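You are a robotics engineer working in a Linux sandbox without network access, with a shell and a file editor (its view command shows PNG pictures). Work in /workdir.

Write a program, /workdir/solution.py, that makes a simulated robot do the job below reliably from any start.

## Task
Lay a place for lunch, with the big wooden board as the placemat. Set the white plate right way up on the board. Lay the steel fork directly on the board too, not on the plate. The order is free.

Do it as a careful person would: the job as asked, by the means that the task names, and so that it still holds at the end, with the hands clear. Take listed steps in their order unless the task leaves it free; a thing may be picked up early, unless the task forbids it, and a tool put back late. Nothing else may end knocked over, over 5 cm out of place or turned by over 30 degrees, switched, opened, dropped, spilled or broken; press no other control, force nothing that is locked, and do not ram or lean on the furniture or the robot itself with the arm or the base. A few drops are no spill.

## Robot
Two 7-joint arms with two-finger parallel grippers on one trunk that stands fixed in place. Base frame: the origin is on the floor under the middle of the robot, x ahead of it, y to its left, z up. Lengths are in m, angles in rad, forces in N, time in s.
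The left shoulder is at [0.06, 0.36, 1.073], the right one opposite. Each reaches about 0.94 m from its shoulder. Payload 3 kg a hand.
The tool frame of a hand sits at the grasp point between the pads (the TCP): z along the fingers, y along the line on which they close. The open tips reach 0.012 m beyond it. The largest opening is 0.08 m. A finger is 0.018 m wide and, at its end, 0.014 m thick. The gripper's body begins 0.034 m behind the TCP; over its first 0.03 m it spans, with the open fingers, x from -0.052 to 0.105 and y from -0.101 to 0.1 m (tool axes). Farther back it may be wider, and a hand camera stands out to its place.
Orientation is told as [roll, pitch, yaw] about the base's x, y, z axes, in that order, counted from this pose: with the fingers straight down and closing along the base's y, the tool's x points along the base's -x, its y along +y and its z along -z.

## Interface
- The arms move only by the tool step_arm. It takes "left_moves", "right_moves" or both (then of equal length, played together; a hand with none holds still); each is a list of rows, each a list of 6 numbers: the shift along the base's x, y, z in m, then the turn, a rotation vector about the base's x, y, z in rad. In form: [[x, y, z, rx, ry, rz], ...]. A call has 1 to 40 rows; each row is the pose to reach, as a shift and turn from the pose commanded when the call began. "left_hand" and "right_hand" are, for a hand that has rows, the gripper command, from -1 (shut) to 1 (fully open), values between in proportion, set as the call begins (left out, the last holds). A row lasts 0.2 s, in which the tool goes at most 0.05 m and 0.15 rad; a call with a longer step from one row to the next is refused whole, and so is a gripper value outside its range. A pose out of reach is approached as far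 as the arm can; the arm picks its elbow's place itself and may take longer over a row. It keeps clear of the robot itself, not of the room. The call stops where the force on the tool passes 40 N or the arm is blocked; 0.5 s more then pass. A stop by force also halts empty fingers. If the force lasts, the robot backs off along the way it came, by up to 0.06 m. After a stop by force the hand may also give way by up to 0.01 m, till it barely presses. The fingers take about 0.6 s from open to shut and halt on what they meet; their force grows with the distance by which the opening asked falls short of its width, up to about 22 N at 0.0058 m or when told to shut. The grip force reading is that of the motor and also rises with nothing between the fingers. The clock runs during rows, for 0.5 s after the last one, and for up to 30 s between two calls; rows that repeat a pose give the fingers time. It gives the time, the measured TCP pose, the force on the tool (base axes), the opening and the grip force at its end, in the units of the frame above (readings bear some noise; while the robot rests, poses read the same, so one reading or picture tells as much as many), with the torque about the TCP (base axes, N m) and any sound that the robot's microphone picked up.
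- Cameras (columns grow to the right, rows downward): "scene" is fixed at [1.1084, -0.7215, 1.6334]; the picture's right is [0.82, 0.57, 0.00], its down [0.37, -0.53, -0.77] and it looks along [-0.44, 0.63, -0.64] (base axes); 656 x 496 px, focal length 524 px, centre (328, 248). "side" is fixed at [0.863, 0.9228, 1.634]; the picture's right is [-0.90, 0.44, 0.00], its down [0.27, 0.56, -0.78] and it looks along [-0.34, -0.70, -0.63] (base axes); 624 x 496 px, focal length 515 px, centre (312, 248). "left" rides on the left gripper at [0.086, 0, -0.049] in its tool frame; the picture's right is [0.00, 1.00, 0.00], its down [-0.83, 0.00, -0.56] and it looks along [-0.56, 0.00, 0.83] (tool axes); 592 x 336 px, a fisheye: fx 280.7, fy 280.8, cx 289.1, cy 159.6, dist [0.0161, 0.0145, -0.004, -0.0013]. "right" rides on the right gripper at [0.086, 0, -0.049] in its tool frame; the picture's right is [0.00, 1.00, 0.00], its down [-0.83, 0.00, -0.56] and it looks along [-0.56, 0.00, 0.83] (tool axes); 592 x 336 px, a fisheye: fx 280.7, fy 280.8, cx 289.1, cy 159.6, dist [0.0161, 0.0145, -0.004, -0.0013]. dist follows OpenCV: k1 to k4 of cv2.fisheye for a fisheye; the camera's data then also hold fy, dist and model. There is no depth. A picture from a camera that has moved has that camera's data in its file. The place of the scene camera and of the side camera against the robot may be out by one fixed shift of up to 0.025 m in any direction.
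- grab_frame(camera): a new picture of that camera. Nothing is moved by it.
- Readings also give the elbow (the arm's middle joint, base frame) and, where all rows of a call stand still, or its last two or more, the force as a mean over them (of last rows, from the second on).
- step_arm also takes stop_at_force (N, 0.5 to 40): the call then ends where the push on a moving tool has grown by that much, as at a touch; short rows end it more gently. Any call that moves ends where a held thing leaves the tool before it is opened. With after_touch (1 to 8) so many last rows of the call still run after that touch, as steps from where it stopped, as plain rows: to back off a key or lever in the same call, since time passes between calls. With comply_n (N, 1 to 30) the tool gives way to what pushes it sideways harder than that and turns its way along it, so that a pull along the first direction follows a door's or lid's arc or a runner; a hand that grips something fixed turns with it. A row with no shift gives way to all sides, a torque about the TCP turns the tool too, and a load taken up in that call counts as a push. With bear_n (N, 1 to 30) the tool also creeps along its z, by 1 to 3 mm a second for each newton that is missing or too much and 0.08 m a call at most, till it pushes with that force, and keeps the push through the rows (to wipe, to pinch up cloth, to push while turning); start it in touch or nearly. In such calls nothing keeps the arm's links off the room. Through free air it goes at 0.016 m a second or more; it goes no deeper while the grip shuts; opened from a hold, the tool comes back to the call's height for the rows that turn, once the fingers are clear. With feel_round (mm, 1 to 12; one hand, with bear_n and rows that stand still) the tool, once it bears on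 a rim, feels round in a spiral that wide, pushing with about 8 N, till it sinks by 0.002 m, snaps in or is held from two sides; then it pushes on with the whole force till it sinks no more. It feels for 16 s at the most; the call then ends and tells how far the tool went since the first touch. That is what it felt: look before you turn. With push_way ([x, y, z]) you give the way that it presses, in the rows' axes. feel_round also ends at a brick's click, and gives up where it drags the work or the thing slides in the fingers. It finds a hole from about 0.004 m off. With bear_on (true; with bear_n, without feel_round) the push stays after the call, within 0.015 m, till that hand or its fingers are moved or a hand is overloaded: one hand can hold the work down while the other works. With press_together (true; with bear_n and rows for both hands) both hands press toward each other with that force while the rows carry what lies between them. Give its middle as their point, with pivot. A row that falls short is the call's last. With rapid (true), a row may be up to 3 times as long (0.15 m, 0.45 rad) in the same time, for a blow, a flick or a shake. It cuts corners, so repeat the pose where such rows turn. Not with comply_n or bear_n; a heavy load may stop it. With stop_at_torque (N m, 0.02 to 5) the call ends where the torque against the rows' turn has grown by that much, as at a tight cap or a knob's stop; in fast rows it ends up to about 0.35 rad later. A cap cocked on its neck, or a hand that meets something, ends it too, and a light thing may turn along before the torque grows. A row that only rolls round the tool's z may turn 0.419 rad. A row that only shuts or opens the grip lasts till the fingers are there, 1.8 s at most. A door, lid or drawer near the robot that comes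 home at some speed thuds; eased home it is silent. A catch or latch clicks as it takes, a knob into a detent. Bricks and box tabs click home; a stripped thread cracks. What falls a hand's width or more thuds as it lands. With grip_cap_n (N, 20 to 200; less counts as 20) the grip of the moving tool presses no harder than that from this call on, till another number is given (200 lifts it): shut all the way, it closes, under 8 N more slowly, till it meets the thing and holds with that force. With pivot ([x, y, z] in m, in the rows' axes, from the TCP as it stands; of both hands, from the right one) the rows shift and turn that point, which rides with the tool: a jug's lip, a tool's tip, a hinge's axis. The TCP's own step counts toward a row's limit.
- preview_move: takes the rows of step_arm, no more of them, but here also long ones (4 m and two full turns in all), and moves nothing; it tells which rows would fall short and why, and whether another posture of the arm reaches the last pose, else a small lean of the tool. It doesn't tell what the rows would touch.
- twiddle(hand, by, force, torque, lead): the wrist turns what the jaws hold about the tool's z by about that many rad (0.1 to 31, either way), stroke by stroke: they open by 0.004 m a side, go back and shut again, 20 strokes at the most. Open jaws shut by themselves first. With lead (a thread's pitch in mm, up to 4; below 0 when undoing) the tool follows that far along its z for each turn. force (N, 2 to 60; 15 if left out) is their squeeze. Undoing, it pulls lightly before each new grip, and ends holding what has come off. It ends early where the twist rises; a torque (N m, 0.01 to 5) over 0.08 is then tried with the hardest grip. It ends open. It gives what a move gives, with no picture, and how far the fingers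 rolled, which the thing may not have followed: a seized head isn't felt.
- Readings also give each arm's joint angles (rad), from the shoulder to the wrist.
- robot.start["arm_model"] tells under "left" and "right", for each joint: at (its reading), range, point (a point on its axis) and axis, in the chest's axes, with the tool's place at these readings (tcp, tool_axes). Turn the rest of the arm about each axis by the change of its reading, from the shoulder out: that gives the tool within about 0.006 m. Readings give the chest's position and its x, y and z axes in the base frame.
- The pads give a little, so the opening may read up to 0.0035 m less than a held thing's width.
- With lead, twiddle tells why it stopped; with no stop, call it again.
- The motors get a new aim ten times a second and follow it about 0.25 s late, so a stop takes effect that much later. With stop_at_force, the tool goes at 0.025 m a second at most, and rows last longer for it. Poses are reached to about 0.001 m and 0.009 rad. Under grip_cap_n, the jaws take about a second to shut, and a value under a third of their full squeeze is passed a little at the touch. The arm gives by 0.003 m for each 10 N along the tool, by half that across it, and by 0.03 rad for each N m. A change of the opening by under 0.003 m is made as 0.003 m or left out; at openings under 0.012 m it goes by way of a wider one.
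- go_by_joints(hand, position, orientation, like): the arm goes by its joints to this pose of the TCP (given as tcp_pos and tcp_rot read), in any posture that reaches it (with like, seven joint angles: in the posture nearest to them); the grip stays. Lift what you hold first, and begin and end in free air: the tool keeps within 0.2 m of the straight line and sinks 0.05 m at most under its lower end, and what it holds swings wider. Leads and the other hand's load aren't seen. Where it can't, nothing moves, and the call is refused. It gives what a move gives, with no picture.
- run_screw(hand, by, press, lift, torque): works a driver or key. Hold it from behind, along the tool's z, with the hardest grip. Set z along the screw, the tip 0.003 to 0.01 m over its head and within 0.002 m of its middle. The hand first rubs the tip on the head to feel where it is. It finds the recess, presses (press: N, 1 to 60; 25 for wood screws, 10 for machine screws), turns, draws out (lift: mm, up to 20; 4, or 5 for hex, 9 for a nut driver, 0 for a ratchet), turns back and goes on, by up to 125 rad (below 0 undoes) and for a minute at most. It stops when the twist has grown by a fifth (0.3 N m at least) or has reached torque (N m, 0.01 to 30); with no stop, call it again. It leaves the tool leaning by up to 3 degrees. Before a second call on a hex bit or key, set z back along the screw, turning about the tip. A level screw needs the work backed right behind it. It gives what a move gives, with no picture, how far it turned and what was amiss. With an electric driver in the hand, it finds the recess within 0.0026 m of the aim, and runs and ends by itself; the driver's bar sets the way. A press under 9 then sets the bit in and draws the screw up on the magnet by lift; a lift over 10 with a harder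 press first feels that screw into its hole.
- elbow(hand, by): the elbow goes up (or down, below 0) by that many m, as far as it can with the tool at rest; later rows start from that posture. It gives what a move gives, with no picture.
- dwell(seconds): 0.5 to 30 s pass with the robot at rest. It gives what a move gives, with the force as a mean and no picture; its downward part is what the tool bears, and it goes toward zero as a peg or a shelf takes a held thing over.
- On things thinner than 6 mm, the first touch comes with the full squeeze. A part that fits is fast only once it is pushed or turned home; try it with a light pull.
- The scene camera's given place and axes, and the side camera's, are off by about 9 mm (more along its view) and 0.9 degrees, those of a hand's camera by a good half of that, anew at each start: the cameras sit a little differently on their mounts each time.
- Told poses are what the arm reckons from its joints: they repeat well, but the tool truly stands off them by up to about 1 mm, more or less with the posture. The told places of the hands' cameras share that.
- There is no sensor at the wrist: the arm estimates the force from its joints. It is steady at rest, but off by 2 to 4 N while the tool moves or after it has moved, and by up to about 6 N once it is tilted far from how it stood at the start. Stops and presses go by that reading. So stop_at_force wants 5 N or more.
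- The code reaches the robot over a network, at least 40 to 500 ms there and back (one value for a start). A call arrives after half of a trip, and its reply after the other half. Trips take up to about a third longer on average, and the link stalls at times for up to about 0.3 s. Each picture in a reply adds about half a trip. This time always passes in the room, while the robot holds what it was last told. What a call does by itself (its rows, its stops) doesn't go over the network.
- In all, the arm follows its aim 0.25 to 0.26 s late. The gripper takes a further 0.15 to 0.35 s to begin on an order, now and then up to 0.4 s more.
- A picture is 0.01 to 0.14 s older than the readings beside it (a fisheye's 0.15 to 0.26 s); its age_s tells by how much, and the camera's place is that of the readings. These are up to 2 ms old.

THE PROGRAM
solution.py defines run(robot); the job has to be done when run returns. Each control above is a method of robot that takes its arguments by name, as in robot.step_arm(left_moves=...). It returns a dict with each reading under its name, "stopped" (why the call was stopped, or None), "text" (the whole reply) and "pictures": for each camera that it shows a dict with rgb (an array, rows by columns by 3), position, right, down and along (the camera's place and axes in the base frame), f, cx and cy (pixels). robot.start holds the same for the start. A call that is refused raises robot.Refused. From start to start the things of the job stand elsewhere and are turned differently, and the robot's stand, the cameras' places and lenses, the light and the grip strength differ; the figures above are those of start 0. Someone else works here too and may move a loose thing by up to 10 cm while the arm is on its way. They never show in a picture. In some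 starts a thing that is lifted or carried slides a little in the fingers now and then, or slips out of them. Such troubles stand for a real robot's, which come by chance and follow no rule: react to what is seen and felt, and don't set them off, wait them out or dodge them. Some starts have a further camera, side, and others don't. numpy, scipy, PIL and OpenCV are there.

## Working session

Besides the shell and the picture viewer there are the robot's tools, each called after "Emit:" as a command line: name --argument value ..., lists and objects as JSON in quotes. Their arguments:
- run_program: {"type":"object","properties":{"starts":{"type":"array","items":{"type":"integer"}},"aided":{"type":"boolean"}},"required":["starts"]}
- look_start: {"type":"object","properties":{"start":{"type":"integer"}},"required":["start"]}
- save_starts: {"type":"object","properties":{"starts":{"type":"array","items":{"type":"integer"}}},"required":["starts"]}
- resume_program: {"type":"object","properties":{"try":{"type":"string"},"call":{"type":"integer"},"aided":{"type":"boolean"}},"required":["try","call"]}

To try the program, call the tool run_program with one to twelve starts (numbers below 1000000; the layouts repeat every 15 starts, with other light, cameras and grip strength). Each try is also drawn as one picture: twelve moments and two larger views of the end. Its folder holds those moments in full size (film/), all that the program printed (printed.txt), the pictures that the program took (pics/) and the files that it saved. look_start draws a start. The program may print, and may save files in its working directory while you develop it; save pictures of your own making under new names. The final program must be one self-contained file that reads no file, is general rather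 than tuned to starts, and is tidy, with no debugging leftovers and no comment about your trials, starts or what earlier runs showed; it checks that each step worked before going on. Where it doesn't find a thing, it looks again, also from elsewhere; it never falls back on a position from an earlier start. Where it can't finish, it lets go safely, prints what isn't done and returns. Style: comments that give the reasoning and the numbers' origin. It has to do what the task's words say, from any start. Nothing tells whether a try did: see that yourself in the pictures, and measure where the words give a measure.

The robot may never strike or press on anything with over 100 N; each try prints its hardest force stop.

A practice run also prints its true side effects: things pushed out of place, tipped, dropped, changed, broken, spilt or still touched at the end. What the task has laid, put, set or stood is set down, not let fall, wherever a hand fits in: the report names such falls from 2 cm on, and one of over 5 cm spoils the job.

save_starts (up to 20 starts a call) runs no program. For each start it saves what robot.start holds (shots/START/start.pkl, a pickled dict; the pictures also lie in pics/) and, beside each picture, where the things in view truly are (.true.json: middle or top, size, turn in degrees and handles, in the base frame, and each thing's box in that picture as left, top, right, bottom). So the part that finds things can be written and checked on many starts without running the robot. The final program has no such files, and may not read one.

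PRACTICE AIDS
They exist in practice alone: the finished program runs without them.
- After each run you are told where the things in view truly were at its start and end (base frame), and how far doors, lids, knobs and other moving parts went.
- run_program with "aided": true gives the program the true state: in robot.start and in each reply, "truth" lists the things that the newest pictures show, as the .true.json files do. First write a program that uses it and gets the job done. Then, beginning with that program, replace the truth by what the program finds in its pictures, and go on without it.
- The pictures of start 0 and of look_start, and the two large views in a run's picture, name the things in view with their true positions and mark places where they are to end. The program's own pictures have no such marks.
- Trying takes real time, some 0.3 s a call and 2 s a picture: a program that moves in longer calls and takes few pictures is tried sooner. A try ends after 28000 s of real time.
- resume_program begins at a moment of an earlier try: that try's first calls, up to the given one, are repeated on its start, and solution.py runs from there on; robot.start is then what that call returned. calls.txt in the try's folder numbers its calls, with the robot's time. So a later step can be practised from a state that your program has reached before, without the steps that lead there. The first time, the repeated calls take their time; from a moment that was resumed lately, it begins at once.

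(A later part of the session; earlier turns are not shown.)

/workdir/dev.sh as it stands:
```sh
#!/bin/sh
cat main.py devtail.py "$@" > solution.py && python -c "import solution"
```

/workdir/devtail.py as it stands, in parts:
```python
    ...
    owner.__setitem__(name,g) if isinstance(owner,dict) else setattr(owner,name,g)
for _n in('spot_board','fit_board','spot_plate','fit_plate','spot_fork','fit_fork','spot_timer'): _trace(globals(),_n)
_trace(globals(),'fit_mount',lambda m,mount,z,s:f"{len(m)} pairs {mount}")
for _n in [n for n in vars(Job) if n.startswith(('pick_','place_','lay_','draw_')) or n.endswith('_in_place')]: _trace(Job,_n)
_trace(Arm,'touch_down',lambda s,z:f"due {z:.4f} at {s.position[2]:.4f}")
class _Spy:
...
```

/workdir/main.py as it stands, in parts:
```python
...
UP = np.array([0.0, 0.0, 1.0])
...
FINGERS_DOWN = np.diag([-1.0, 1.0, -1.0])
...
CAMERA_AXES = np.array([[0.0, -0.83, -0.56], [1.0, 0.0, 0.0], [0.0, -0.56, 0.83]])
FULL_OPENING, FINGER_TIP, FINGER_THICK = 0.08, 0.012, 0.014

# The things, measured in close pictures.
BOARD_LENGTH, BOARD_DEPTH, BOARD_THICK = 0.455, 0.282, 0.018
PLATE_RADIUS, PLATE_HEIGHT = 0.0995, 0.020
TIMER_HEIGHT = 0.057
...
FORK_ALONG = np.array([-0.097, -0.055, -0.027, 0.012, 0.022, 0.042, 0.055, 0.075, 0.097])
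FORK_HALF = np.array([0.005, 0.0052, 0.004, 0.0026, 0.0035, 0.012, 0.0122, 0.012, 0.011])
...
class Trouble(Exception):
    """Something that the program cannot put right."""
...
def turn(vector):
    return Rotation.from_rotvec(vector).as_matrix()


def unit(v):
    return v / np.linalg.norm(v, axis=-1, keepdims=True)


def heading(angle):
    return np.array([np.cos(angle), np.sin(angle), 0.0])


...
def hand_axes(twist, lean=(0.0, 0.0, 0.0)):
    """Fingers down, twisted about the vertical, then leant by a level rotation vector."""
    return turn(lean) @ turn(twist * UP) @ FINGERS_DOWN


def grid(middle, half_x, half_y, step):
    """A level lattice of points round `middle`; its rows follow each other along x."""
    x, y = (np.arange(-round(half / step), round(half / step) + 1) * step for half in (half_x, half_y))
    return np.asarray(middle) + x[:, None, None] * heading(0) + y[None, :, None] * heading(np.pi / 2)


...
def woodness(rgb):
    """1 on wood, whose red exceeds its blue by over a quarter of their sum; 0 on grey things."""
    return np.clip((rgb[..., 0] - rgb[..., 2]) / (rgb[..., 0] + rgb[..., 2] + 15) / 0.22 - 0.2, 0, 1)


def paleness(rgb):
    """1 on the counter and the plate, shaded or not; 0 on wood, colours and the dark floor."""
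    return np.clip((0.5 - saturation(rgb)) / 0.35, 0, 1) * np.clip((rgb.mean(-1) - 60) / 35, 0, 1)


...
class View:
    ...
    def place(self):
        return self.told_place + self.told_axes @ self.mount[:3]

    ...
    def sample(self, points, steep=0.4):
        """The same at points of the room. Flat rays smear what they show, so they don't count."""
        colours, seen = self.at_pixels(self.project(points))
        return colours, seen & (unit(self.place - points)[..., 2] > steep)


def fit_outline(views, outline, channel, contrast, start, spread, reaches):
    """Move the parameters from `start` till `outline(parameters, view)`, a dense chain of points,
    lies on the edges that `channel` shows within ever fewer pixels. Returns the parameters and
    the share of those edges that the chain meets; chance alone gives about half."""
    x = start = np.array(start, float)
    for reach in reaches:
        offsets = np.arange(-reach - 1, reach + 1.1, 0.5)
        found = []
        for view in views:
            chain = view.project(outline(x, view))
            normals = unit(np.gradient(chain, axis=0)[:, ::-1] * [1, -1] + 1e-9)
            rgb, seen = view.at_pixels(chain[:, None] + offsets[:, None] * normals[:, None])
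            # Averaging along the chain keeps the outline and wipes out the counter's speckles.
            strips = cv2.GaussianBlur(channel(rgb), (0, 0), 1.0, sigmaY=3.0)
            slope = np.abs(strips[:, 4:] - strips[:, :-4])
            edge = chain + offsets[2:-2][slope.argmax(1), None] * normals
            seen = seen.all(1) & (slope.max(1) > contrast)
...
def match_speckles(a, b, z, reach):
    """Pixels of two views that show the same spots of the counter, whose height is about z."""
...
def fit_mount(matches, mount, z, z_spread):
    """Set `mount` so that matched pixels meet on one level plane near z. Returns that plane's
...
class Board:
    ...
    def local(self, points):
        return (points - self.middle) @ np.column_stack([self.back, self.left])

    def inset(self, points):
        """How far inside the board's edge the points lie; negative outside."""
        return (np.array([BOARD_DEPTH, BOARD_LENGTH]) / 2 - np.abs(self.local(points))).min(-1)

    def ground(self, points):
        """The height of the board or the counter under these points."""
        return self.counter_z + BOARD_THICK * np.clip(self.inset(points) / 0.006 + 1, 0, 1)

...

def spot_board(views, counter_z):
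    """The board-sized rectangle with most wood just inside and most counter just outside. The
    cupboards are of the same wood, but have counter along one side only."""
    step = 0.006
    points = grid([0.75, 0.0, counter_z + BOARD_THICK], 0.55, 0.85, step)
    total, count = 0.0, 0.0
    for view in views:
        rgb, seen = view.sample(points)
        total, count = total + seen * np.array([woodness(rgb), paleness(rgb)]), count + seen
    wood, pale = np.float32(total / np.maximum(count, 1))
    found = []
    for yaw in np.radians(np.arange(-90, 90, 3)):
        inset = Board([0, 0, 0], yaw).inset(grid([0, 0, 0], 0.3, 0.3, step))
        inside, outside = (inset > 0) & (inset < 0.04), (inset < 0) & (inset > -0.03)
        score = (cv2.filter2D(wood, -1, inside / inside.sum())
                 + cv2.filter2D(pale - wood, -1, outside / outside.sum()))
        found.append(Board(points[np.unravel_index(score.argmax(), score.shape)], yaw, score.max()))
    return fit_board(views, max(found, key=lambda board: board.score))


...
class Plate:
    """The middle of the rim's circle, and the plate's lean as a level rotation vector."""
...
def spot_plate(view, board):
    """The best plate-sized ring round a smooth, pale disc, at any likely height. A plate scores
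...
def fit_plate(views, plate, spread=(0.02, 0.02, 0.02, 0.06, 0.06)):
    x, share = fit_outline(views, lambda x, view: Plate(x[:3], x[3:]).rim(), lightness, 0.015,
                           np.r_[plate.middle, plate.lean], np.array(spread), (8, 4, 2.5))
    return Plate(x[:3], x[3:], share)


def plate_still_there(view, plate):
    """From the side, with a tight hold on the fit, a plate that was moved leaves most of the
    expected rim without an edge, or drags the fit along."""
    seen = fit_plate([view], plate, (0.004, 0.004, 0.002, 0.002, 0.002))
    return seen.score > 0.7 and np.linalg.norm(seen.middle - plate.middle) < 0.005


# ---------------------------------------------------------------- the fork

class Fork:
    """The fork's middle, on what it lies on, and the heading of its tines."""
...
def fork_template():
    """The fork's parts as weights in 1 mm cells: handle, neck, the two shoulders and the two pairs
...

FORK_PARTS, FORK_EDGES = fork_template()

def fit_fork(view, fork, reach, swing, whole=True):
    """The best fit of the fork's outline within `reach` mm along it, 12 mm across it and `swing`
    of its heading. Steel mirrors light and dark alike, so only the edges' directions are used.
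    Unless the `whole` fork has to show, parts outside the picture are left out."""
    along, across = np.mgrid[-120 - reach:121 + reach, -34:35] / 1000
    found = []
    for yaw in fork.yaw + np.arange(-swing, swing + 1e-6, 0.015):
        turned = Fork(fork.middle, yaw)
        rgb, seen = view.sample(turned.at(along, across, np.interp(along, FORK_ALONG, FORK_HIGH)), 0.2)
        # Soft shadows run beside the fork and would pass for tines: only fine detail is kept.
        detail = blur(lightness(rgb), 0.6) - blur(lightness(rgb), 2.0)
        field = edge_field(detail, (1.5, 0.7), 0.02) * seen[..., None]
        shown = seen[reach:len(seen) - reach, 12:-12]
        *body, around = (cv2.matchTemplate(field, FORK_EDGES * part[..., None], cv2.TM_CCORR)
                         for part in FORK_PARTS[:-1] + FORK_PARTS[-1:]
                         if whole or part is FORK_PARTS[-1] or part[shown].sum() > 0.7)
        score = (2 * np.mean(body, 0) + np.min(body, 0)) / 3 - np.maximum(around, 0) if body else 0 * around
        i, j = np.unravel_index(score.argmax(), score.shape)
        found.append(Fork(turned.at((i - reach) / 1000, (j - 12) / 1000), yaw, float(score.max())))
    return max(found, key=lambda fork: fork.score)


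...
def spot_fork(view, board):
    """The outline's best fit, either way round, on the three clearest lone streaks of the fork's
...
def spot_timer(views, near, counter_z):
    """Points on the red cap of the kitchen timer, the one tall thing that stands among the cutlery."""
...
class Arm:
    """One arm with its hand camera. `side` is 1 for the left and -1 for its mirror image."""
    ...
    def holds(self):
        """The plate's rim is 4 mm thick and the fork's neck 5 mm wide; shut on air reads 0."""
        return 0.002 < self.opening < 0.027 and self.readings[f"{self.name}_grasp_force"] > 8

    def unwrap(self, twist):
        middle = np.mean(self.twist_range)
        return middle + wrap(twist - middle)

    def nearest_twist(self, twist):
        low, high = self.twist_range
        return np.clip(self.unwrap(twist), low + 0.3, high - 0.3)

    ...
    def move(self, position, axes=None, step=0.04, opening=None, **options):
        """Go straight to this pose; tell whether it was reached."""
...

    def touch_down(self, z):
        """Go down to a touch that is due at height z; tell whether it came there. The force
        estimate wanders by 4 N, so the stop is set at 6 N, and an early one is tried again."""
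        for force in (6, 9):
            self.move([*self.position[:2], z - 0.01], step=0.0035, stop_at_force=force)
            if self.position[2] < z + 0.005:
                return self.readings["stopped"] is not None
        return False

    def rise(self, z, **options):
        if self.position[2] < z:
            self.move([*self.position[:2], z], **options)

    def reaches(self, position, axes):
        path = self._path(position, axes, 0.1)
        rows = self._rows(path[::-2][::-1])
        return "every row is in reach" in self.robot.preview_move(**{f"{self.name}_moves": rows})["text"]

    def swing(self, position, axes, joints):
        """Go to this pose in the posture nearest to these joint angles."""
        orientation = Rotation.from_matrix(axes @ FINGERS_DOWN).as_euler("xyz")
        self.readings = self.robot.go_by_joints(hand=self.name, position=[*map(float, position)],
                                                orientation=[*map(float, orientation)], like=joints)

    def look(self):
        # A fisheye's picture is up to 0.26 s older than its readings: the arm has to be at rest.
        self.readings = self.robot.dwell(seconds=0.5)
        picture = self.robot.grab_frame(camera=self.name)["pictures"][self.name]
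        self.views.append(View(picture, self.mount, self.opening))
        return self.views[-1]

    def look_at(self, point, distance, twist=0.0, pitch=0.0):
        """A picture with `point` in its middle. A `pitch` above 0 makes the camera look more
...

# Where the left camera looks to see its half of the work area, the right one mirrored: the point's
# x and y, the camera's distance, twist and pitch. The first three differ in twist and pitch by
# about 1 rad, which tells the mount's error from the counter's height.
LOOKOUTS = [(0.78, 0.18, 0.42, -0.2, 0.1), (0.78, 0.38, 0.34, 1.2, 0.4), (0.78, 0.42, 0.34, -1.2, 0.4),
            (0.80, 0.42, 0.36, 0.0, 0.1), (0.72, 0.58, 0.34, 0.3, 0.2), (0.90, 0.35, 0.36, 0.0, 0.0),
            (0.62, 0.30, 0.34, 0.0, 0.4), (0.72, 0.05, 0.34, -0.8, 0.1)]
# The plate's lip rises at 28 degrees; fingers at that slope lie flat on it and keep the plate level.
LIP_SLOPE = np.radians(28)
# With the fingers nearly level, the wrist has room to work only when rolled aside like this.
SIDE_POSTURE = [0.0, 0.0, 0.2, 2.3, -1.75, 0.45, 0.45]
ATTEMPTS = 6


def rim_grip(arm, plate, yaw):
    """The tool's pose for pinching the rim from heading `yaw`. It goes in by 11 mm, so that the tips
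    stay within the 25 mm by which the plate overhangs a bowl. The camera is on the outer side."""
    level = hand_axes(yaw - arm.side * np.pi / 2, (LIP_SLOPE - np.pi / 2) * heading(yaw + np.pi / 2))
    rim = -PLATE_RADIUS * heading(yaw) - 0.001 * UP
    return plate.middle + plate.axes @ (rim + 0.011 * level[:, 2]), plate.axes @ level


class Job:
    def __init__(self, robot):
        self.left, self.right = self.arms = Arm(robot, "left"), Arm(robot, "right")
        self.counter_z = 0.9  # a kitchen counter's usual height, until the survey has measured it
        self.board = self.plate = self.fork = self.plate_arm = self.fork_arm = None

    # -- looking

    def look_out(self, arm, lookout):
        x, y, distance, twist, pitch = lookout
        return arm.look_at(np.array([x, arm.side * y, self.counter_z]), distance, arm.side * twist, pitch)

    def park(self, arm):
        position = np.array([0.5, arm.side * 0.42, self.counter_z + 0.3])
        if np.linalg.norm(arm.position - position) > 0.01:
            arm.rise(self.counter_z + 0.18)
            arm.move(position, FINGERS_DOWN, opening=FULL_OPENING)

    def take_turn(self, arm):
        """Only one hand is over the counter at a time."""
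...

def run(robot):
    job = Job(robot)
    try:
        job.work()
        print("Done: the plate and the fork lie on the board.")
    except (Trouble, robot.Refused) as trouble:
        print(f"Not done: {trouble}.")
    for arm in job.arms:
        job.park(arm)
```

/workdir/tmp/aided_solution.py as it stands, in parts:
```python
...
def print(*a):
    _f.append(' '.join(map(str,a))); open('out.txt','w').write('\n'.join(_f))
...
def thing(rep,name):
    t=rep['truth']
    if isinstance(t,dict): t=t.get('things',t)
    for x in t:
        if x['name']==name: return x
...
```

```bash
cd /workdir && python - <<'E'
s=open('main.py').read()
def rep(a,b,cnt=1):
    global s
    assert s.count(a)>=1,a
    s=s.replace(a,b)
def between(a,b,new):
    global s
    i=s.index(a); j=s.index(b,i)
    s=s[:i]+new+s[j:]

# board / counter
rep('''def spot_board(views, counter_z):''','''def surfaces(views, points):
    """How wooden and how pale these points look, averaged over the views that show them."""
    total, count = 0.0, 0.0
    for view in views:
        rgb, seen = view.sample(points)
        total, count = total + seen * np.array([woodness(rgb), paleness(rgb)]), count + seen
    return np.float32(total / np.maximum(count, 1))


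def spot_counter_front(views, counter_z):
    """The x of the counter's front edge: the largest step from dark floor to pale top."""
    points = grid([0.6, 0.0, counter_z], 0.25, 0.6, 0.003)
    pale = surfaces(views, points)[1].mean(1)
    return points[3 + np.convolve(pale, [1, 1, 1, 0, -1, -1, -1], "valid").argmax(), 0, 0]


def spot_board(views, counter_z):''')
between('''    total, count = 0.0, 0.0
    for view in views:
        rgb, seen = view.sample(points)
        total, count = total + seen * np.array([woodness(rgb), paleness(rgb)]), count + seen
    wood, pale =''','''    found = []
    for yaw in np.radians(np.arange(-90''','''    wood, pale = surfaces(views, points)
''')
between('def plate_still_there','# ---------------------------------------------------------------- the fork','')
rep('''        *body, around = (cv2.matchTemplate(field, FORK_EDGES * part[..., None], cv2.TM_CCORR)
                         for part in FORK_PARTS[:-1] + FORK_PARTS[-1:]
                         if whole or part is FORK_PARTS[-1] or part[shown].sum() > 0.7)
''','''        parts = [part for part in FORK_PARTS if whole or part[shown].sum() > 0.7]
        around, *body = (cv2.matchTemplate(field, FORK_EDGES * part[..., None], cv2.TM_CCORR)
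                         for part in [FORK_AROUND] + parts)
''')
rep('''FORK_PARTS, FORK_EDGES = fork_template()''','''(*FORK_PARTS, FORK_AROUND), FORK_EDGES = fork_template()''')
rep('''PLATE_RADIUS, PLATE_HEIGHT = 0.0995, 0.020''','''PLATE_RADIUS, PLATE_HEIGHT, PLATE_DEPTH = 0.0995, 0.020, 0.014''')

between('# Where the left camera looks','def run(robot)','''# Where the left camera looks to see its half of the work area, the right one mirrored: the point's
# x and y, the camera's distance, twist and pitch. The first three differ in twist by about 1 rad,
# which brings out the error of the camera's mount.
LOOKOUTS = [(0.78, 0.18, 0.42, -0.2, 0.1), (0.78, 0.38, 0.34, 1.2, 0.4), (0.78, 0.42, 0.34, -1.2, 0.4),
            (0.80, 0.42, 0.36, 0.0, 0.1), (0.72, 0.58, 0.34, 0.3, 0.2), (0.90, 0.35, 0.36, 0.0, 0.0),
            (0.62, 0.30, 0.34, 0.0, 0.4), (0.72, 0.05, 0.34, -0.8, 0.1)]
# The plate's lip rises at 28 degrees; fingers at that slope lie flat on it and keep the plate level.
LIP_SLOPE = np.radians(28)
# With the fingers nearly level, the wrist has room to work only when rolled aside like this.
SIDE_POSTURE = [0.0, 0.0, 0.2, 2.3, -1.75, 0.45, 0.45]
SIDE_OPENING = 0.04
# The corners of the open fingers, and the front of the gripper's body, in the tool's axes.
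HAND_OUTLINE = np.array(
    [*itertools.product((-0.012, 0.012), np.array([-1, 1]) * (SIDE_OPENING / 2 + FINGER_THICK), [FINGER_TIP]),
     *itertools.product((-0.052, 0.0, 0.05, 0.105), np.linspace(-0.1, 0.1, 21), [-0.034])])
ATTEMPTS = 8


def rim_grip(arm, plate, yaw):
    """The tool's pose for pinching the rim from heading `yaw`. It goes in by 11 mm, so that the tips
    stay within the 25 mm by which the plate overhangs a bowl. The camera is on the outer side."""
    level = hand_axes(yaw - arm.side * np.pi / 2, (LIP_SLOPE - np.pi / 2) * heading(yaw + np.pi / 2))
    rim = -PLATE_RADIUS * heading(yaw) - 0.001 * UP
    return plate.middle + plate.axes @ (rim + 0.011 * level[:, 2]), plate.axes @ level


class Job:
    def __init__(self, robot):
        self.left, self.right = self.arms = Arm(robot, "left"), Arm(robot, "right")
        self.plate_arm, self.fork_arm = self.arms
        self.counter_z = 0.9  # a kitchen counter's usual height, until the survey has measured it
        self.counter_front = self.board = self.plate = self.fork = None

    # -- the hands

    def park(self, arm):
        position = np.array([0.5, arm.side * 0.42, self.counter_z + 0.3])
        if np.linalg.norm(arm.position - position) > 0.02:
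            arm.rise(self.counter_z + 0.18)
            arm.move(position, FINGERS_DOWN, opening=FULL_OPENING)

    def other(self, arm):
        return self.right if arm is self.left else self.left

    def take_turn(self, arm):
        """Only one hand is over the counter at a time."""
        self.park(self.other(arm))
        arm.rise(self.counter_z + 0.13)

    def hand_for(self, thing, usual):
        """What lies well to one side of the board goes to the arm on that side."""
        aside = self.board.local(thing.middle)[1]
        return usual if abs(aside) < BOARD_LENGTH / 2 else self.left if aside > 0 else self.right

    def let_go(self, arm):
        """Set down, where it is, whatever the hand still holds."""
        if arm.holds:
            arm.move([*arm.position[:2], self.counter_z], step=0.0035, stop_at_force=7)
            if abs(arm.axes[2, 2]) < 0.7:
                self.release_plate()
            else:
                self.release_fork()

    # -- looking

    def look_out(self, arm, lookout):
        x, y, distance, twist, pitch = lookout
        return arm.look_at(np.array([x, arm.side * y, self.counter_z]), distance, arm.side * twist, pitch)

    def pictures(self, arm, near, distance):
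        """Fresh pictures for a search: of where the thing was last seen, then of the whole counter."""
        near = np.array([np.clip(near[0], 0.5, 0.9), np.clip(near[1], -0.65, 0.65), self.counter_z])
        for twist in (0.0, -0.9):
            self.take_turn(arm)
            yield arm.look_at(near, distance, arm.side * twist, 0.15)
        for hand in (arm, self.other(arm)):
            for lookout in LOOKOUTS:
                self.take_turn(hand)
                yield self.look_out(hand, lookout)

    def calibrate(self, arm):
        """Look from three sides, and from more if too few speckles could be matched. Returns
        the counter's height as this camera measures it."""
        z = self.counter_z
        for count, lookout in enumerate(LOOKOUTS, 1):
            self.look_out(arm, lookout)
            if count < 3:
                continue
            for reach in (0.025, 0.006):
                arm.matches = [match for a, b in itertools.combinations(arm.views, 2)
                               for match in match_speckles(a, b, z, reach)]
                z, agreeing = fit_mount(arm.matches, arm.mount, z, 0.02)
            if agreeing >= 60 and len(arm.matches) >= 3:
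                break
        self.park(arm)
        return z

    def refine(self, arm, view):
        """Add a picture to the calibration, which is then best in the posture that it was taken in."""
        for earlier in arm.views[:3]:
            arm.matches += match_speckles(view, earlier, self.counter_z, 0.006)
        fit_mount(arm.matches, arm.mount, self.counter_z, 1e-5)

    def set_height(self, z):
        self.counter_z = z
        for arm in self.arms:
            fit_mount(arm.matches, arm.mount, z, 1e-5)

    def feel_height(self):
        """Pictures leave the counter's height open by some 5 mm, as a camera that sits low on its
        mount sees the same as one over a high counter. A light touch on the board settles it."""
        arm = self.left if self.board.middle[1] > 0 else self.right
        for force in (9, 12, 12):
            self.take_turn(arm)
            spot = self.board.middle + arm.side * 0.12 * self.board.left - 0.02 * self.board.back + FINGER_TIP * UP
            arm.move(spot + 0.08 * UP, FINGERS_DOWN, opening=0.02)
            arm.move(spot + 0.02 * UP)
            arm.move(spot - 0.02 * UP, step=0.004, stop_at_force=force)
            touched, tip = arm.readings["stopped"] is not None, arm.position - FINGER_TIP * UP
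            self.find_board(arm)
            if touched and self.board.inset(tip) > 0.03 and abs(tip[2] - self.board.middle[2]) < 0.014:
                self.set_height(tip[2] - BOARD_THICK)
                return

    def survey(self):
        """Calibrate both cameras, measure the counter, and take a first guess at the things."""
        self.set_height(np.mean([self.calibrate(arm) for arm in self.arms]))
        views = self.left.views + self.right.views
        self.board = spot_board(views, self.counter_z)
        if self.board.score < 0.6:
            self.find_board(self.right)
        self.feel_height()
        self.counter_front = spot_counter_front(views, self.counter_z)
        steepest = self.left.views[2], self.right.views[2]
        self.plate, self.fork = (max((spot(view, self.board) for view in steepest), key=lambda thing: thing.score)
                                 for spot in (spot_plate, spot_fork))

    def find_board(self, arm):
        for view in self.pictures(arm, self.board.middle, 0.4):
            board = spot_board([view], self.counter_z)
            if board.score > 0.6:
                self.board = board
                return
        raise Trouble("the board was not found")

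    def find(self, name, last_seen, arm, spot, inspect):
        """Look closely where the thing should be, and else at whatever a search turns up."""
        if last_seen.score > 0.25 and inspect(last_seen):
            return
        for view in self.pictures(arm, last_seen.middle, 0.33):
            guess = spot(view, self.board)
            if guess.score > 0.25 and inspect(guess):
                return
        raise Trouble(f"the {name} was not found")

    # -- the plate

    def inspect_plate(self, guess):
        """Look down at the plate from close by; tell whether it was found there."""
        arm = self.hand_for(guess, self.plate_arm)
        self.take_turn(arm)
        view = arm.look_at(guess.middle, 0.26, -arm.side * 1.2)
        seen = spot_plate(view, self.board)
        plate = fit_plate([view], seen)
        if seen.score < 0.25 or plate.score < 0.7:
            return False
        self.plate, self.plate_arm = plate, arm
        return True

    def find_plate(self):
        self.find("plate", self.plate, self.plate_arm, spot_plate, self.inspect_plate)

    def plate_in_place(self):
        """Level, at the board's height, and with no more than 1 cm of the rim beyond its edge."""
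        plate = self.plate
        return (self.board.inset(plate.middle) > PLATE_RADIUS - 0.01 and np.linalg.norm(plate.lean) < 0.09
                and abs(plate.middle[2] - PLATE_HEIGHT - self.board.middle[2]) < 0.008)

    def room_at(self, position, axes):
        """Whether the hand, in this pose, keeps 3 mm over or before the board and the counter."""
        points = position + HAND_OUTLINE @ axes.T
        over_something = (points[:, 0] > self.counter_front - 0.003) | (self.board.inset(points) > -0.003)
        return not np.any(over_something & (points[:, 2] < self.board.ground(points) + 0.003))

    def draw_plate(self, distance):
        """Set the shut fingers into the plate's well and draw it towards the robot. The hand
        turns its wide sides to the front and the back, away from what stands beside the plate."""
        arm, plate = self.plate_arm, self.plate
        well = plate.middle + plate.axes @ [-0.02, 0.0, -PLATE_DEPTH] + FINGER_TIP * UP
        for outwards in (0.0, 0.2, 0.35):
            axes = hand_axes(arm.side * np.pi / 2, -outwards * heading(np.pi / 2))
            if arm.reaches(well + 0.02 * UP, axes):
                break
        arm.move(well + 0.08 * UP, axes, opening=0.0)
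        arm.move(well + 0.025 * UP, axes, 0.02)
        if arm.touch_down(well[2], 0.012):
            arm.move(arm.position - distance * heading(0), step=0.006, bear_n=6)

    def pick_plate(self):
        arm, from_above = self.plate_arm, self.plate_arm.views[-1]
        # Pointing a little outwards of the arm's line keeps the wrist from lining up with the forearm.
        x, y = self.plate.middle[:2] - SHOULDER * [1, arm.side]
        yaw = arm.side * np.clip(arm.side * np.arctan2(y, x) + 0.3, 0.0, 0.5)
        grip, axes = rim_grip(arm, self.plate, yaw)
        if not self.room_at(grip, axes):
            # A plate that lies flat leaves no room for the lower finger, but where it overhangs an edge.
            self.draw_plate(0.005 + next(distance for distance in itertools.count(0.0, 0.003)
                                         if self.room_at(grip - distance * heading(0), axes)))
            return False
        # A swing may sink by 0.05, and the gripper's body hangs 0.07 under the TCP.
        arm.swing(grip - 0.07 * axes[:, 2] + 0.15 * UP, axes, SIDE_POSTURE)
        views = [from_above]
        for height in (0.11, 0.055):
            arm.move(grip - 0.045 * axes[:, 2] + height * UP, axes, opening=SIDE_OPENING)
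            views.append(arm.look())
            self.refine(arm, views[-1])
            self.plate = fit_plate(views, self.plate)
            if min(self.plate.score, fit_plate(views[-1:], self.plate).score) < 0.7:
                return False
        grip, axes = rim_grip(arm, self.plate, yaw)
        before = grip - 0.045 * axes[:, 2]
        if arm.move(before, axes, 0.015, stop_at_force=10) and arm.move(grip, axes, 0.01, stop_at_force=7):
            arm.grip(0.0)
            if arm.holds and arm.opening < 0.008:
                return True
            arm.grip(SIDE_OPENING)
        arm.move(before, axes, 0.015)
        return False

    def place_plate(self):
        """The gripper's body reaches 0.07 under the TCP, so it has to stay in front of the board:
        the rim comes 14 mm inside the front edge. The plate leaves the fork's side a little wider."""
        arm, board = self.plate_arm, self.board
        middle = (board.middle + (PLATE_RADIUS + 0.014 - BOARD_DEPTH / 2) * board.back
                  - self.fork_arm.side * 0.03 * board.left + PLATE_HEIGHT * UP)
        goal, axes = rim_grip(arm, Plate(middle), board.yaw)
        # The plate sags by up to 0.03 at its far side, and has to clear the bowl under it.
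        lifted = np.r_[arm.position[:2], max(arm.position[2], goal[2]) + 0.06]
        clear = lifted + min(0.19 / np.linalg.norm((goal - lifted)[:2]), 1) * (goal - lifted) * [1, 1, 0]
        for position, way, step in ((lifted, arm.axes, 0.009), (clear, axes, 0.02),
                                    (goal + 0.06 * UP, axes, 0.02), (goal + 0.033 * UP, axes, 0.012)):
            reached = arm.move(position, way, step)
            self.plate = Plate(arm.position + (PLATE_RADIUS - 0.01) * board.back, score=1.0)
            if not (reached and arm.holds):
                return False
        # The lower fingertip touches first, 11 mm before a level plate would; its far side has sagged
        # onto the board by then.
        landed = arm.touch_down(goal[2] + 0.011) and arm.holds
        self.release_plate()
        return landed

    def release_plate(self):
        """Open by 12 mm while moving half as far, so that the lower finger stays put; then back out."""
        arm = self.plate_arm
        arm.move(arm.position + 0.006 * arm.side * arm.axes[:, 1], step=0.002, opening=0.016)
        arm.grip(0.016)
        arm.move(arm.position - 0.06 * unit(arm.axes[:, 2] * [1, 1, 0]), step=0.008)

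    def lay_plate(self):
        laid = self.pick_plate() and self.place_plate()
        self.let_go(self.plate_arm)
        self.plate_arm.rise(self.counter_z + 0.22)
        return laid

    # -- the fork

    def inspect_fork(self, guess):
        """Look along the fork from close by, following it if it isn't where it was expected."""
        arm = self.hand_for(guess, self.fork_arm)
        for _ in range(2):
            self.take_turn(arm)
            fork = spot_fork(arm.look_at(guess.middle, 0.23, guess.yaw), self.board)
            if fork.score > 0.4:
                self.fork, self.fork_arm = fork, arm
                return True
            if fork.score < 0.25 or np.linalg.norm(fork.middle - guess.middle) > 0.15:
                break
            guess = fork
        return False

    def find_fork(self):
        self.find("fork", self.fork, self.fork_arm, spot_fork, self.inspect_fork)

    def fork_in_place(self):
        """All of it on the board, and clear of the plate."""
        line = self.fork.at(FORK_ALONG)
        from_plate = np.linalg.norm((line - self.plate.middle)[:, :2], axis=1) - PLATE_RADIUS
        return bool(np.all(np.minimum(self.board.inset(line), from_plate) > FORK_HALF + 0.004))

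    def fork_grips(self, timer):
        """Ways to grip the fork as (along it, the tool's axes, opening), best first: near its middle,
        upright, the fingers on its own level and the gripper's body clear of the timer."""
        arm, fork, grips = self.fork_arm, self.fork, []
        forwards, sideways = heading(fork.yaw), heading(fork.yaw + np.pi / 2)
        for along, flip, roll, pitch, opening in itertools.product(
                (-0.027, -0.008, -0.045), (0, np.pi), (0, -0.11, 0.11, -0.2, 0.2),
                (0, -0.25, 0.25, -0.45, 0.45), (0.036, 0.022)):
            twist = arm.unwrap(fork.yaw + flip)
            if not np.isclose(twist, arm.nearest_twist(twist)):
                continue
            axes = hand_axes(twist, roll * forwards + pitch * sideways)
            cost = 20 * abs(along + 0.027) + 0.1 * flip + 6 * abs(roll) + 2 * abs(pitch) + 20 * (0.036 - opening)
            # Rolled fingers end higher, and need the arch of the neck.
            cost += 150 * abs(roll) * (-0.008 - along)
            reach = opening / 2 + FINGER_THICK + 0.003
            cost += 150 * np.ptp(self.board.ground(fork.at(along + np.array([[-0.012], [0.012]]), [-reach, reach])))
            x, y, z = ((timer - fork.at(along, 0, FINGER_TIP + 0.002)) @ axes).T
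            under_body = (np.abs(x - 0.0265) < 0.0785 + 0.004) & (np.abs(y) < 0.1 + 0.004)
            cost += 600 * np.max(0.003 - 0.034 - z[under_body], initial=0.0)
            grips.append((cost, along, axes, opening))
        return [grip[1:] for grip in sorted(grips, key=lambda grip: grip[0])]

    def fork_still_there(self):
        fork = fit_fork(self.fork_arm.look(), self.fork, 9, 0.06, whole=False)
        if fork.score < 0.35:
            return False
        self.fork = fork
        return True

    def pick_fork(self):
        """Returns where along the fork it is held, or None."""
        arm = self.fork_arm
        self.refine(arm, arm.views[-1])
        timer = spot_timer(arm.views, self.fork.middle, self.counter_z)
        for along, axes, opening in self.fork_grips(timer):
            if all(arm.reaches(self.fork.at(along, 0, height), axes) for height in (0.06, FINGER_TIP)):
                break
        else:
            raise Trouble("the fork is out of reach")
        arm.move(self.fork.at(along, 0, 0.11), axes, opening=opening)
        arm.move(self.fork.at(along, 0, 0.05), axes)
        if not self.fork_still_there():
            return None
        spot = self.fork.at(along)
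        tips = np.array([(x, y, FINGER_TIP) for x in (-0.009, 0.009)
                         for y in (-opening / 2 - FINGER_THICK, opening / 2 + FINGER_THICK)]) @ axes.T
        # The middle between the tips is aimed at the fork, and their lowest corner will touch.
        tcp = spot - tips.mean(0)
        tcp[2] = self.board.ground(spot) - tips[:, 2].min()
        arm.move(tcp + 0.018 * UP, axes, 0.012)
        if not arm.touch_down(tcp[2]):
            return None
        # Backing off keeps the tips from scraping; rolled fingers rise by themselves as they shut.
        arm.move(arm.position + max(0.0025 - abs(axes[2, 1]) * opening / 3, 0.0005) * UP)
        if not self.fork_still_there() or abs((self.fork.at(along) - spot) @ axes[:, 1]) > opening / 2 - 0.005:
            return None
        arm.grip(0.0)
        return along if arm.holds else None

    def place_fork(self, along):
        """It goes midway between the plate and the board's end, its tines away from the diner."""
        arm, board = self.fork_arm, self.board
        rim = arm.side * board.local(self.plate.middle)[1] + PLATE_RADIUS if self.plate_in_place() else 0.07
        goal = Fork(board.middle + arm.side * (rim + BOARD_LENGTH / 2) / 2 * board.left, board.yaw)
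        # The hand keeps its pitch against the fork, so that the fork comes down level.
        held, height = arm.position - self.fork.at(along), arm.position[2] - board.ground(arm.position)
        turned = turn((goal.yaw - self.fork.yaw) * UP)
        axes = turned @ arm.axes
        axes = turn(np.cross(axes[:, 1], unit(axes[:, 1] * [1, 1, 0]))) @ axes
        tcp = goal.at(along) + turned @ held
        tcp[2] = board.middle[2] + height
        # Lifted just over the timer, it is turned halfway, where the counter lies under all of it.
        lifted = np.r_[arm.position[:2], self.counter_z + height + TIMER_HEIGHT + 0.008]
        halfway = (lifted + tcp) / 2
        halfway = np.r_[(halfway - min(board.local(halfway)[0], 0) * board.back)[:2], lifted[2]]
        for position, way, step in ((lifted, arm.axes, 0.013), (halfway, axes, 0.03),
                                    (tcp + 0.035 * UP, axes, 0.03), (tcp + 0.015 * UP, axes, 0.01)):
            arm.move(position, way, step)
            if not arm.holds:
                self.fork = Fork([*arm.position[:2], board.ground(arm.position)], 0.0)
                return False
        landed = arm.touch_down(tcp[2]) and arm.holds
        self.release_fork()
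        self.fork = Fork(goal.middle, goal.yaw, 1.0)
        return landed

    def release_fork(self):
        arm = self.fork_arm
        arm.move(arm.position + 0.002 * UP, opening=0.028)
        arm.grip(0.028)

    def lay_fork(self):
        along = self.pick_fork()
        laid = along is not None and self.place_fork(along)
        if along is None:
            self.fork.score = 0.0
            self.fork_arm.grip(0.028)
        self.fork_arm.rise(self.counter_z + 0.13, step=0.025)
        return laid

    # -- the whole

    def see_to(self, name, find, in_place, lay, laid):
        """Lay a thing till a picture shows it in place. One that fell there is laid anew."""
        for attempt in range(ATTEMPTS + 1):
            self.find_board(self.plate_arm if name == "plate" else self.fork_arm)
            find()
            if in_place() and (laid or attempt == ATTEMPTS):
                return
            laid = attempt < ATTEMPTS and lay()
        raise Trouble(f"the {name} could not be laid on the board")

    def work(self):
        self.survey()
        self.see_to("plate", self.find_plate, self.plate_in_place, self.lay_plate, False)
        self.see_to("fork", self.find_fork, self.fork_in_place, self.lay_fork, False)
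        self.see_to("plate", self.find_plate, self.plate_in_place, self.lay_plate, True)


''')
rep('''FULL_OPENING, FINGER_TIP, FINGER_THICK = 0.08, 0.012, 0.014
''','''FULL_OPENING, FINGER_TIP, FINGER_THICK = 0.08, 0.012, 0.014
SHOULDER = np.array([0.06, 0.36])
''')
rep('''    def touch_down(self, z):''','''    def touch_down(self, z, slack=0.005):''')
rep('''            self.move([*self.position[:2], z - 0.01], step=0.0035, stop_at_force=force)
            if self.position[2] < z + 0.005:''','''            self.move([*self.position[:2], z - slack - 0.005], step=0.0035, stop_at_force=force)
            if self.position[2] < z + slack:''')
open('main.py','w').write(s)
t=open('devtail.py').read()
t=t.replace("lambda s,z:f","lambda s,z,slack=0:f").replace("'spot_timer')","'spot_timer','spot_counter_front')")
open('devtail.py','w').write(t)
E
cat > x_dropplate.py <<'E'

# ---- test: drop the plate once on its way, and stop after the plate
_place=Job.place_plate; _first=[True]
def _dropping(self):
    if not _first: return _place(self)
    _first.pop(); arm=self.plate_arm
    rng=np.random.default_rng(int(abs(arm.position[0]*1e4+arm.position[1]*1e5))%10000)
    frac=rng.uniform(*FRACS)
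    board=self.board
    middle=(board.middle + (PLATE_RADIUS + 0.014 - BOARD_DEPTH / 2) * board.back+0.03*board.left+PLATE_HEIGHT*UP)
    goal,axes=rim_grip(arm,Plate(middle),board.yaw)
    lifted=arm.position+0.06*UP; arm.move(lifted,None,0.009)
    way=(goal-lifted)*[1,1,0]; D=np.linalg.norm(way); d=frac*D
    def at(d): return lifted+way*d/D+UP*(goal[2]+0.06-lifted[2])*max(d-0.19,0)/(D-0.19)
    yaw=0.3*(1-min(d/0.19,1)); ax=rim_grip(arm,Plate(middle),yaw)[1]
    arm.move(at(d),ax,0.02); arm.move(at(d+0.03),ax,0.008,opening=0.03); arm.grip(0.03)
    print('dropped at',round(frac,2))
    self.plate=Plate(arm.position + (PLATE_RADIUS - 0.01) * board.back, score=1.0)
    return False
Job.place_plate=_dropping
def _work(self):
    self.survey()
    self.see_to("plate", self.find_plate, self.plate_in_place, self.lay_plate, False)
Job.work=_work
FRACS=(0.0,1.0)
E
./dev.sh x_dropplate.py
```

```text
(no output)
```

Emit:
run_program --starts '[227,228,229,230,231,232]'

```text
start 227: the program ran to its end; ended at 205 s after 136 calls; force stops 0; side effects: none; picture: runs/013_start227/film.png
truly, at the start (base frame, m): side plate middle [0.77, 0.35, 0.982], turned 180.0 degrees; large chopping board middle [0.72, -0.085, 0.919], turned -90.0 degrees; fork middle [0.834, -0.53, 0.921], turned -65.0 degrees; cereal bowl middle [0.77, 0.35, 0.944], turned 180.0 degrees; shallow drawer middle [0.841, 0.085, 0.775], slid to 0.0 (shut 0.0, open 0.37)
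truly, at the end (base frame, m): side plate middle [0.693, -0.054, 0.938], turned -157.0 degrees; large chopping board middle [0.72, -0.085, 0.919], turned -90.0 degrees; fork middle [0.834, -0.53, 0.921], turned -65.0 degrees; cereal bowl middle [0.77, 0.35, 0.944], turned -180.0 degrees
truly, parts that move: shallow drawer slides from 0 (shut) to 370 (open) mm: 0 at the start, 0 to 0 on the way, 0 at the end; toaster browning dial turns from 0 (shut) to 250 (open) degrees: 100 at the start, 100 to 100 on the way, 100 at the end; toaster cancel button slides from 0 (shut) to 2 (open) mm: -0 at the start, -0 to -0 on the way, -0 at the end; toaster lever slides from 0 (shut) to 76 (open) mm: -0 at the start, -0 to -0 on the way, -0 at the end; dial turns from 0 (shut) to 355 (open) degrees: 0 at the start, 0 to 0 on the way, 0 at the end; kettle switch turns from 0 (shut) to 14 (open) degrees: 0 at the start, 0 to 0 on the way, 0 at the end; tea drawer slides from 0 (shut) to 370 (open) mm: 0 at the start, 0 to 0 on the way, 0 at the end
dropped at 0.7
Done: the plate and the fork lie on the board.

start 228: the program ran to its end; ended at 399 s after 224 calls; force stops 0; side effects: none; picture: runs/013_start228/film.png
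truly, at the start (base frame, m): side plate middle [0.77, 0.35, 0.982], turned -180.0 degrees; large chopping board middle [0.72, -0.085, 0.919], turned -90.0 degrees; fork middle [0.688, -0.533, 0.921], turned 61.0 degrees; cereal bowl middle [0.77, 0.35, 0.944], turned -180.0 degrees
truly, at the end (base frame, m): side plate middle [0.687, -0.053, 0.938], turned 121.0 degrees; large chopping board middle [0.722, -0.084, 0.919], turned -90.0 degrees; fork middle [0.688, -0.533, 0.921], turned 61.0 degrees; cereal bowl middle [0.77, 0.35, 0.944], turned -180.0 degrees
truly, parts that move: toaster browning dial turns from 0 (shut) to 250 (open) degrees: 100 at the start, 100 to 100 on the way, 100 at the end; toaster cancel button slides from 0 (shut) to 2 (open) mm: -0 at the start, -0 to -0 on the way, -0 at the end; toaster lever slides from 0 (shut) to 76 (open) mm: -0 at the start, -0 to -0 on the way, -0 at the end; dial turns from 0 (shut) to 355 (open) degrees: 0 at the start, 0 to 0 on the way, 0 at the end; shallow drawer slides from 0 (shut) to 370 (open) mm: 0 at the start, 0 to 0 on the way, 0 at the end; kettle switch turns from 0 (shut) to 14 (open) degrees: 0 at the start, 0 to 0 on the way, 0 at the end; tea drawer slides from 0 (shut) to 370 (open) mm: 0 at the start, 0 to 0 on the way, 0 at the end; kettle lid turns from 0 (shut) to 82 (open) degrees: -0 at the start, -0 to -0 on the way, -0 at the end
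dropped at 0.57
Done: the plate and the fork lie on the board.

start 229: the program ran to its end; ended at 316 s after 183 calls; force stops 0; side effects: none; picture: runs/013_start229/film.png
truly, at the start (base frame, m): side plate middle [0.77, 0.35, 0.982], turned -180.0 degrees; large chopping board middle [0.72, -0.085, 0.919], turned -90.0 degrees; fork middle [0.755, -0.504, 0.921], turned 113.0 degrees; cereal bowl middle [0.77, 0.35, 0.944], turned -180.0 degrees; shallow drawer middle [0.841, 0.085, 0.775], slid to 0.0 (shut 0.0, open 0.37)
truly, at the end (base frame, m): side plate middle [0.696, -0.055, 0.938], turned 88.0 degrees; large chopping board middle [0.725, -0.085, 0.919], turned -90.0 degrees; fork middle [0.755, -0.504, 0.921], turned 113.0 degrees; cereal bowl middle [0.77, 0.35, 0.944], turned 180.0 degrees
truly, parts that move: shallow drawer slides from 0 (shut) to 370 (open) mm: 0 at the start, 0 to 0 on the way, 0 at the end; toaster browning dial turns from 0 (shut) to 250 (open) degrees: 100 at the start, 100 to 100 on the way, 100 at the end; toaster cancel button slides from 0 (shut) to 2 (open) mm: -0 at the start, -0 to -0 on the way, -0 at the end; toaster lever slides from 0 (shut) to 76 (open) mm: -0 at the start, -0 to -0 on the way, -0 at the end; dial turns from 0 (shut) to 355 (open) degrees: 0 at the start, 0 to 0 on the way, 0 at the end; kettle switch turns from 0 (shut) to 14 (open) degrees: 0 at the start, 0 to 0 on the way, 0 at the end; tea drawer slides from 0 (shut) to 370 (open) mm: 0 at the start, 0 to 0 on the way, 0 at the end; kettle lid turns from 0 (shut) to 82 (open) degrees: -0 at the start, -0 to -0 on the way, -0 at the end
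dropped at 0.66
Done: the plate and the fork lie on the board.

start 230: the program ran to its end; ended at 285 s after 165 calls; force stops 0; side effects: plate was dropped, not set down; picture: runs/013_start230/film.png
truly, at the start (base frame, m): side plate middle [0.72, 0.4, 0.982], turned -180.0 degrees; large chopping board middle [0.67, -0.035, 0.919], turned -90.0 degrees; fork middle [0.65, -0.467, 0.921], turned 138.0 degrees; cereal bowl middle [0.72, 0.4, 0.944], turned -180.0 degrees; dial middle [0.9, -0.4, 0.958], turned to 0.0 degrees (shut 0.0, open 355.0); kitchen timer middle [0.9, -0.4, 0.927], turned -90.0 degrees
truly, at the end (base frame, m): side plate middle [0.65, 0.238, 0.929], turned 163.0 degrees; large chopping board middle [0.67, -0.035, 0.919], turned -90.0 degrees; fork middle [0.65, -0.467, 0.921], turned 138.0 degrees; cereal bowl middle [0.72, 0.402, 0.944], turned 180.0 degrees
truly, parts that move: dial turns from 0 (shut) to 355 (open) degrees: 0 at the start, 0 to 0 on the way, 0 at the end; toaster browning dial turns from 0 (shut) to 250 (open) degrees: 100 at the start, 100 to 100 on the way, 100 at the end; toaster cancel button slides from 0 (shut) to 2 (open) mm: -0 at the start, -0 to -0 on the way, -0 at the end; toaster lever slides from 0 (shut) to 76 (open) mm: -0 at the start, -0 to -0 on the way, -0 at the end; shallow drawer slides from 0 (shut) to 370 (open) mm: 0 at the start, 0 to 0 on the way, 0 at the end; kettle switch turns from 0 (shut) to 14 (open) degrees: 0 at the start, 0 to 0 on the way, 0 at the end; tea drawer slides from 0 (shut) to 370 (open) mm: 0 at the start, 0 to 0 on the way, 0 at the end
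dropped at 0.33
Not done: the plate could not be laid on the board.

start 231: the program ran to its end; ended at 212 s after 116 calls; force stops 0; side effects: none; picture: runs/013_start231/film.png
truly, at the start (base frame, m): side plate middle [0.77, 0.35, 0.982], turned 180.0 degrees; large chopping board middle [0.72, -0.085, 0.919], turned -90.0 degrees; fork middle [0.829, -0.563, 0.921], turned 0.0 degrees; cereal bowl middle [0.77, 0.35, 0.944], turned 180.0 degrees; shallow drawer middle [0.841, 0.085, 0.775], slid to 0.0 (shut 0.0, open 0.37); dial middle [0.95, -0.45, 0.958], turned to 0.0 degrees (shut 0.0, open 355.0)
truly, at the end (base frame, m): side plate middle [0.692, -0.056, 0.938], turned 171.0 degrees; large chopping board middle [0.721, -0.085, 0.919], turned -90.0 degrees; fork middle [0.829, -0.563, 0.921], turned 0.0 degrees; cereal bowl middle [0.77, 0.35, 0.944], turned -179.0 degrees
truly, parts that move: shallow drawer slides from 0 (shut) to 370 (open) mm: 0 at the start, 0 to 0 on the way, 0 at the end; dial turns from 0 (shut) to 355 (open) degrees: 0 at the start, 0 to 0 on the way, 0 at the end; toaster browning dial turns from 0 (shut) to 250 (open) degrees: 100 at the start, 100 to 100 on the way, 100 at the end; toaster cancel button slides from 0 (shut) to 2 (open) mm: -0 at the start, -0 to -0 on the way, -0 at the end; toaster lever slides from 0 (shut) to 76 (open) mm: -0 at the start, -0 to -0 on the way, -0 at the end; kettle switch turns from 0 (shut) to 14 (open) degrees: 0 at the start, 0 to 0 on the way, 0 at the end
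dropped at 0.84
Done: the plate and the fork lie on the board.

start 232: the program ran to its end; ended at 264 s after 167 calls; force stops 0; side effects: plate was dropped, not set down; picture: runs/013_start232/film.png
truly, at the start (base frame, m): side plate middle [0.72, 0.35, 0.982], turned 180.0 degrees; large chopping board middle [0.67, -0.085, 0.919], turned -90.0 degrees; fork middle [0.751, -0.53, 0.921], turned 125.0 degrees; cereal bowl middle [0.72, 0.35, 0.944], turned 180.0 degrees; shallow drawer middle [0.791, 0.085, 0.775], slid to 0.0 (shut 0.0, open 0.37); kettle switch middle [1.043, 0.032, 0.948], turned to 0.0 degrees (shut 0.0, open 14.0)
truly, at the end (base frame, m): side plate middle [0.657, 0.188, 0.929], turned 160.0 degrees; large chopping board middle [0.67, -0.086, 0.919], turned -90.0 degrees; fork middle [0.751, -0.53, 0.921], turned 125.0 degrees; cereal bowl middle [0.719, 0.355, 0.944], turned -178.0 degrees
truly, parts that move: shallow drawer slides from 0 (shut) to 370 (open) mm: 0 at the start, 0 to 0 on the way, 0 at the end; kettle switch turns from 0 (shut) to 14 (open) degrees: 0 at the start, 0 to 0 on the way, 0 at the end; toaster browning dial turns from 0 (shut) to 250 (open) degrees: 100 at the start, 100 to 100 on the way, 100 at the end; toaster cancel button slides from 0 (shut) to 2 (open) mm: -0 at the start, -0 to -0 on the way, -0 at the end; toaster lever slides from 0 (shut) to 76 (open) mm: -0 at the start, -0 to -0 on the way, -0 at the end; dial turns from 0 (shut) to 355 (open) degrees: 0 at the start, 0 to 0 on the way, 0 at the end; tea drawer slides from 0 (shut) to 370 (open) mm: 0 at the start, 0 to 0 on the way, 0 at the end
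dropped at 0.27
Not done: the plate could not be laid on the board.
```

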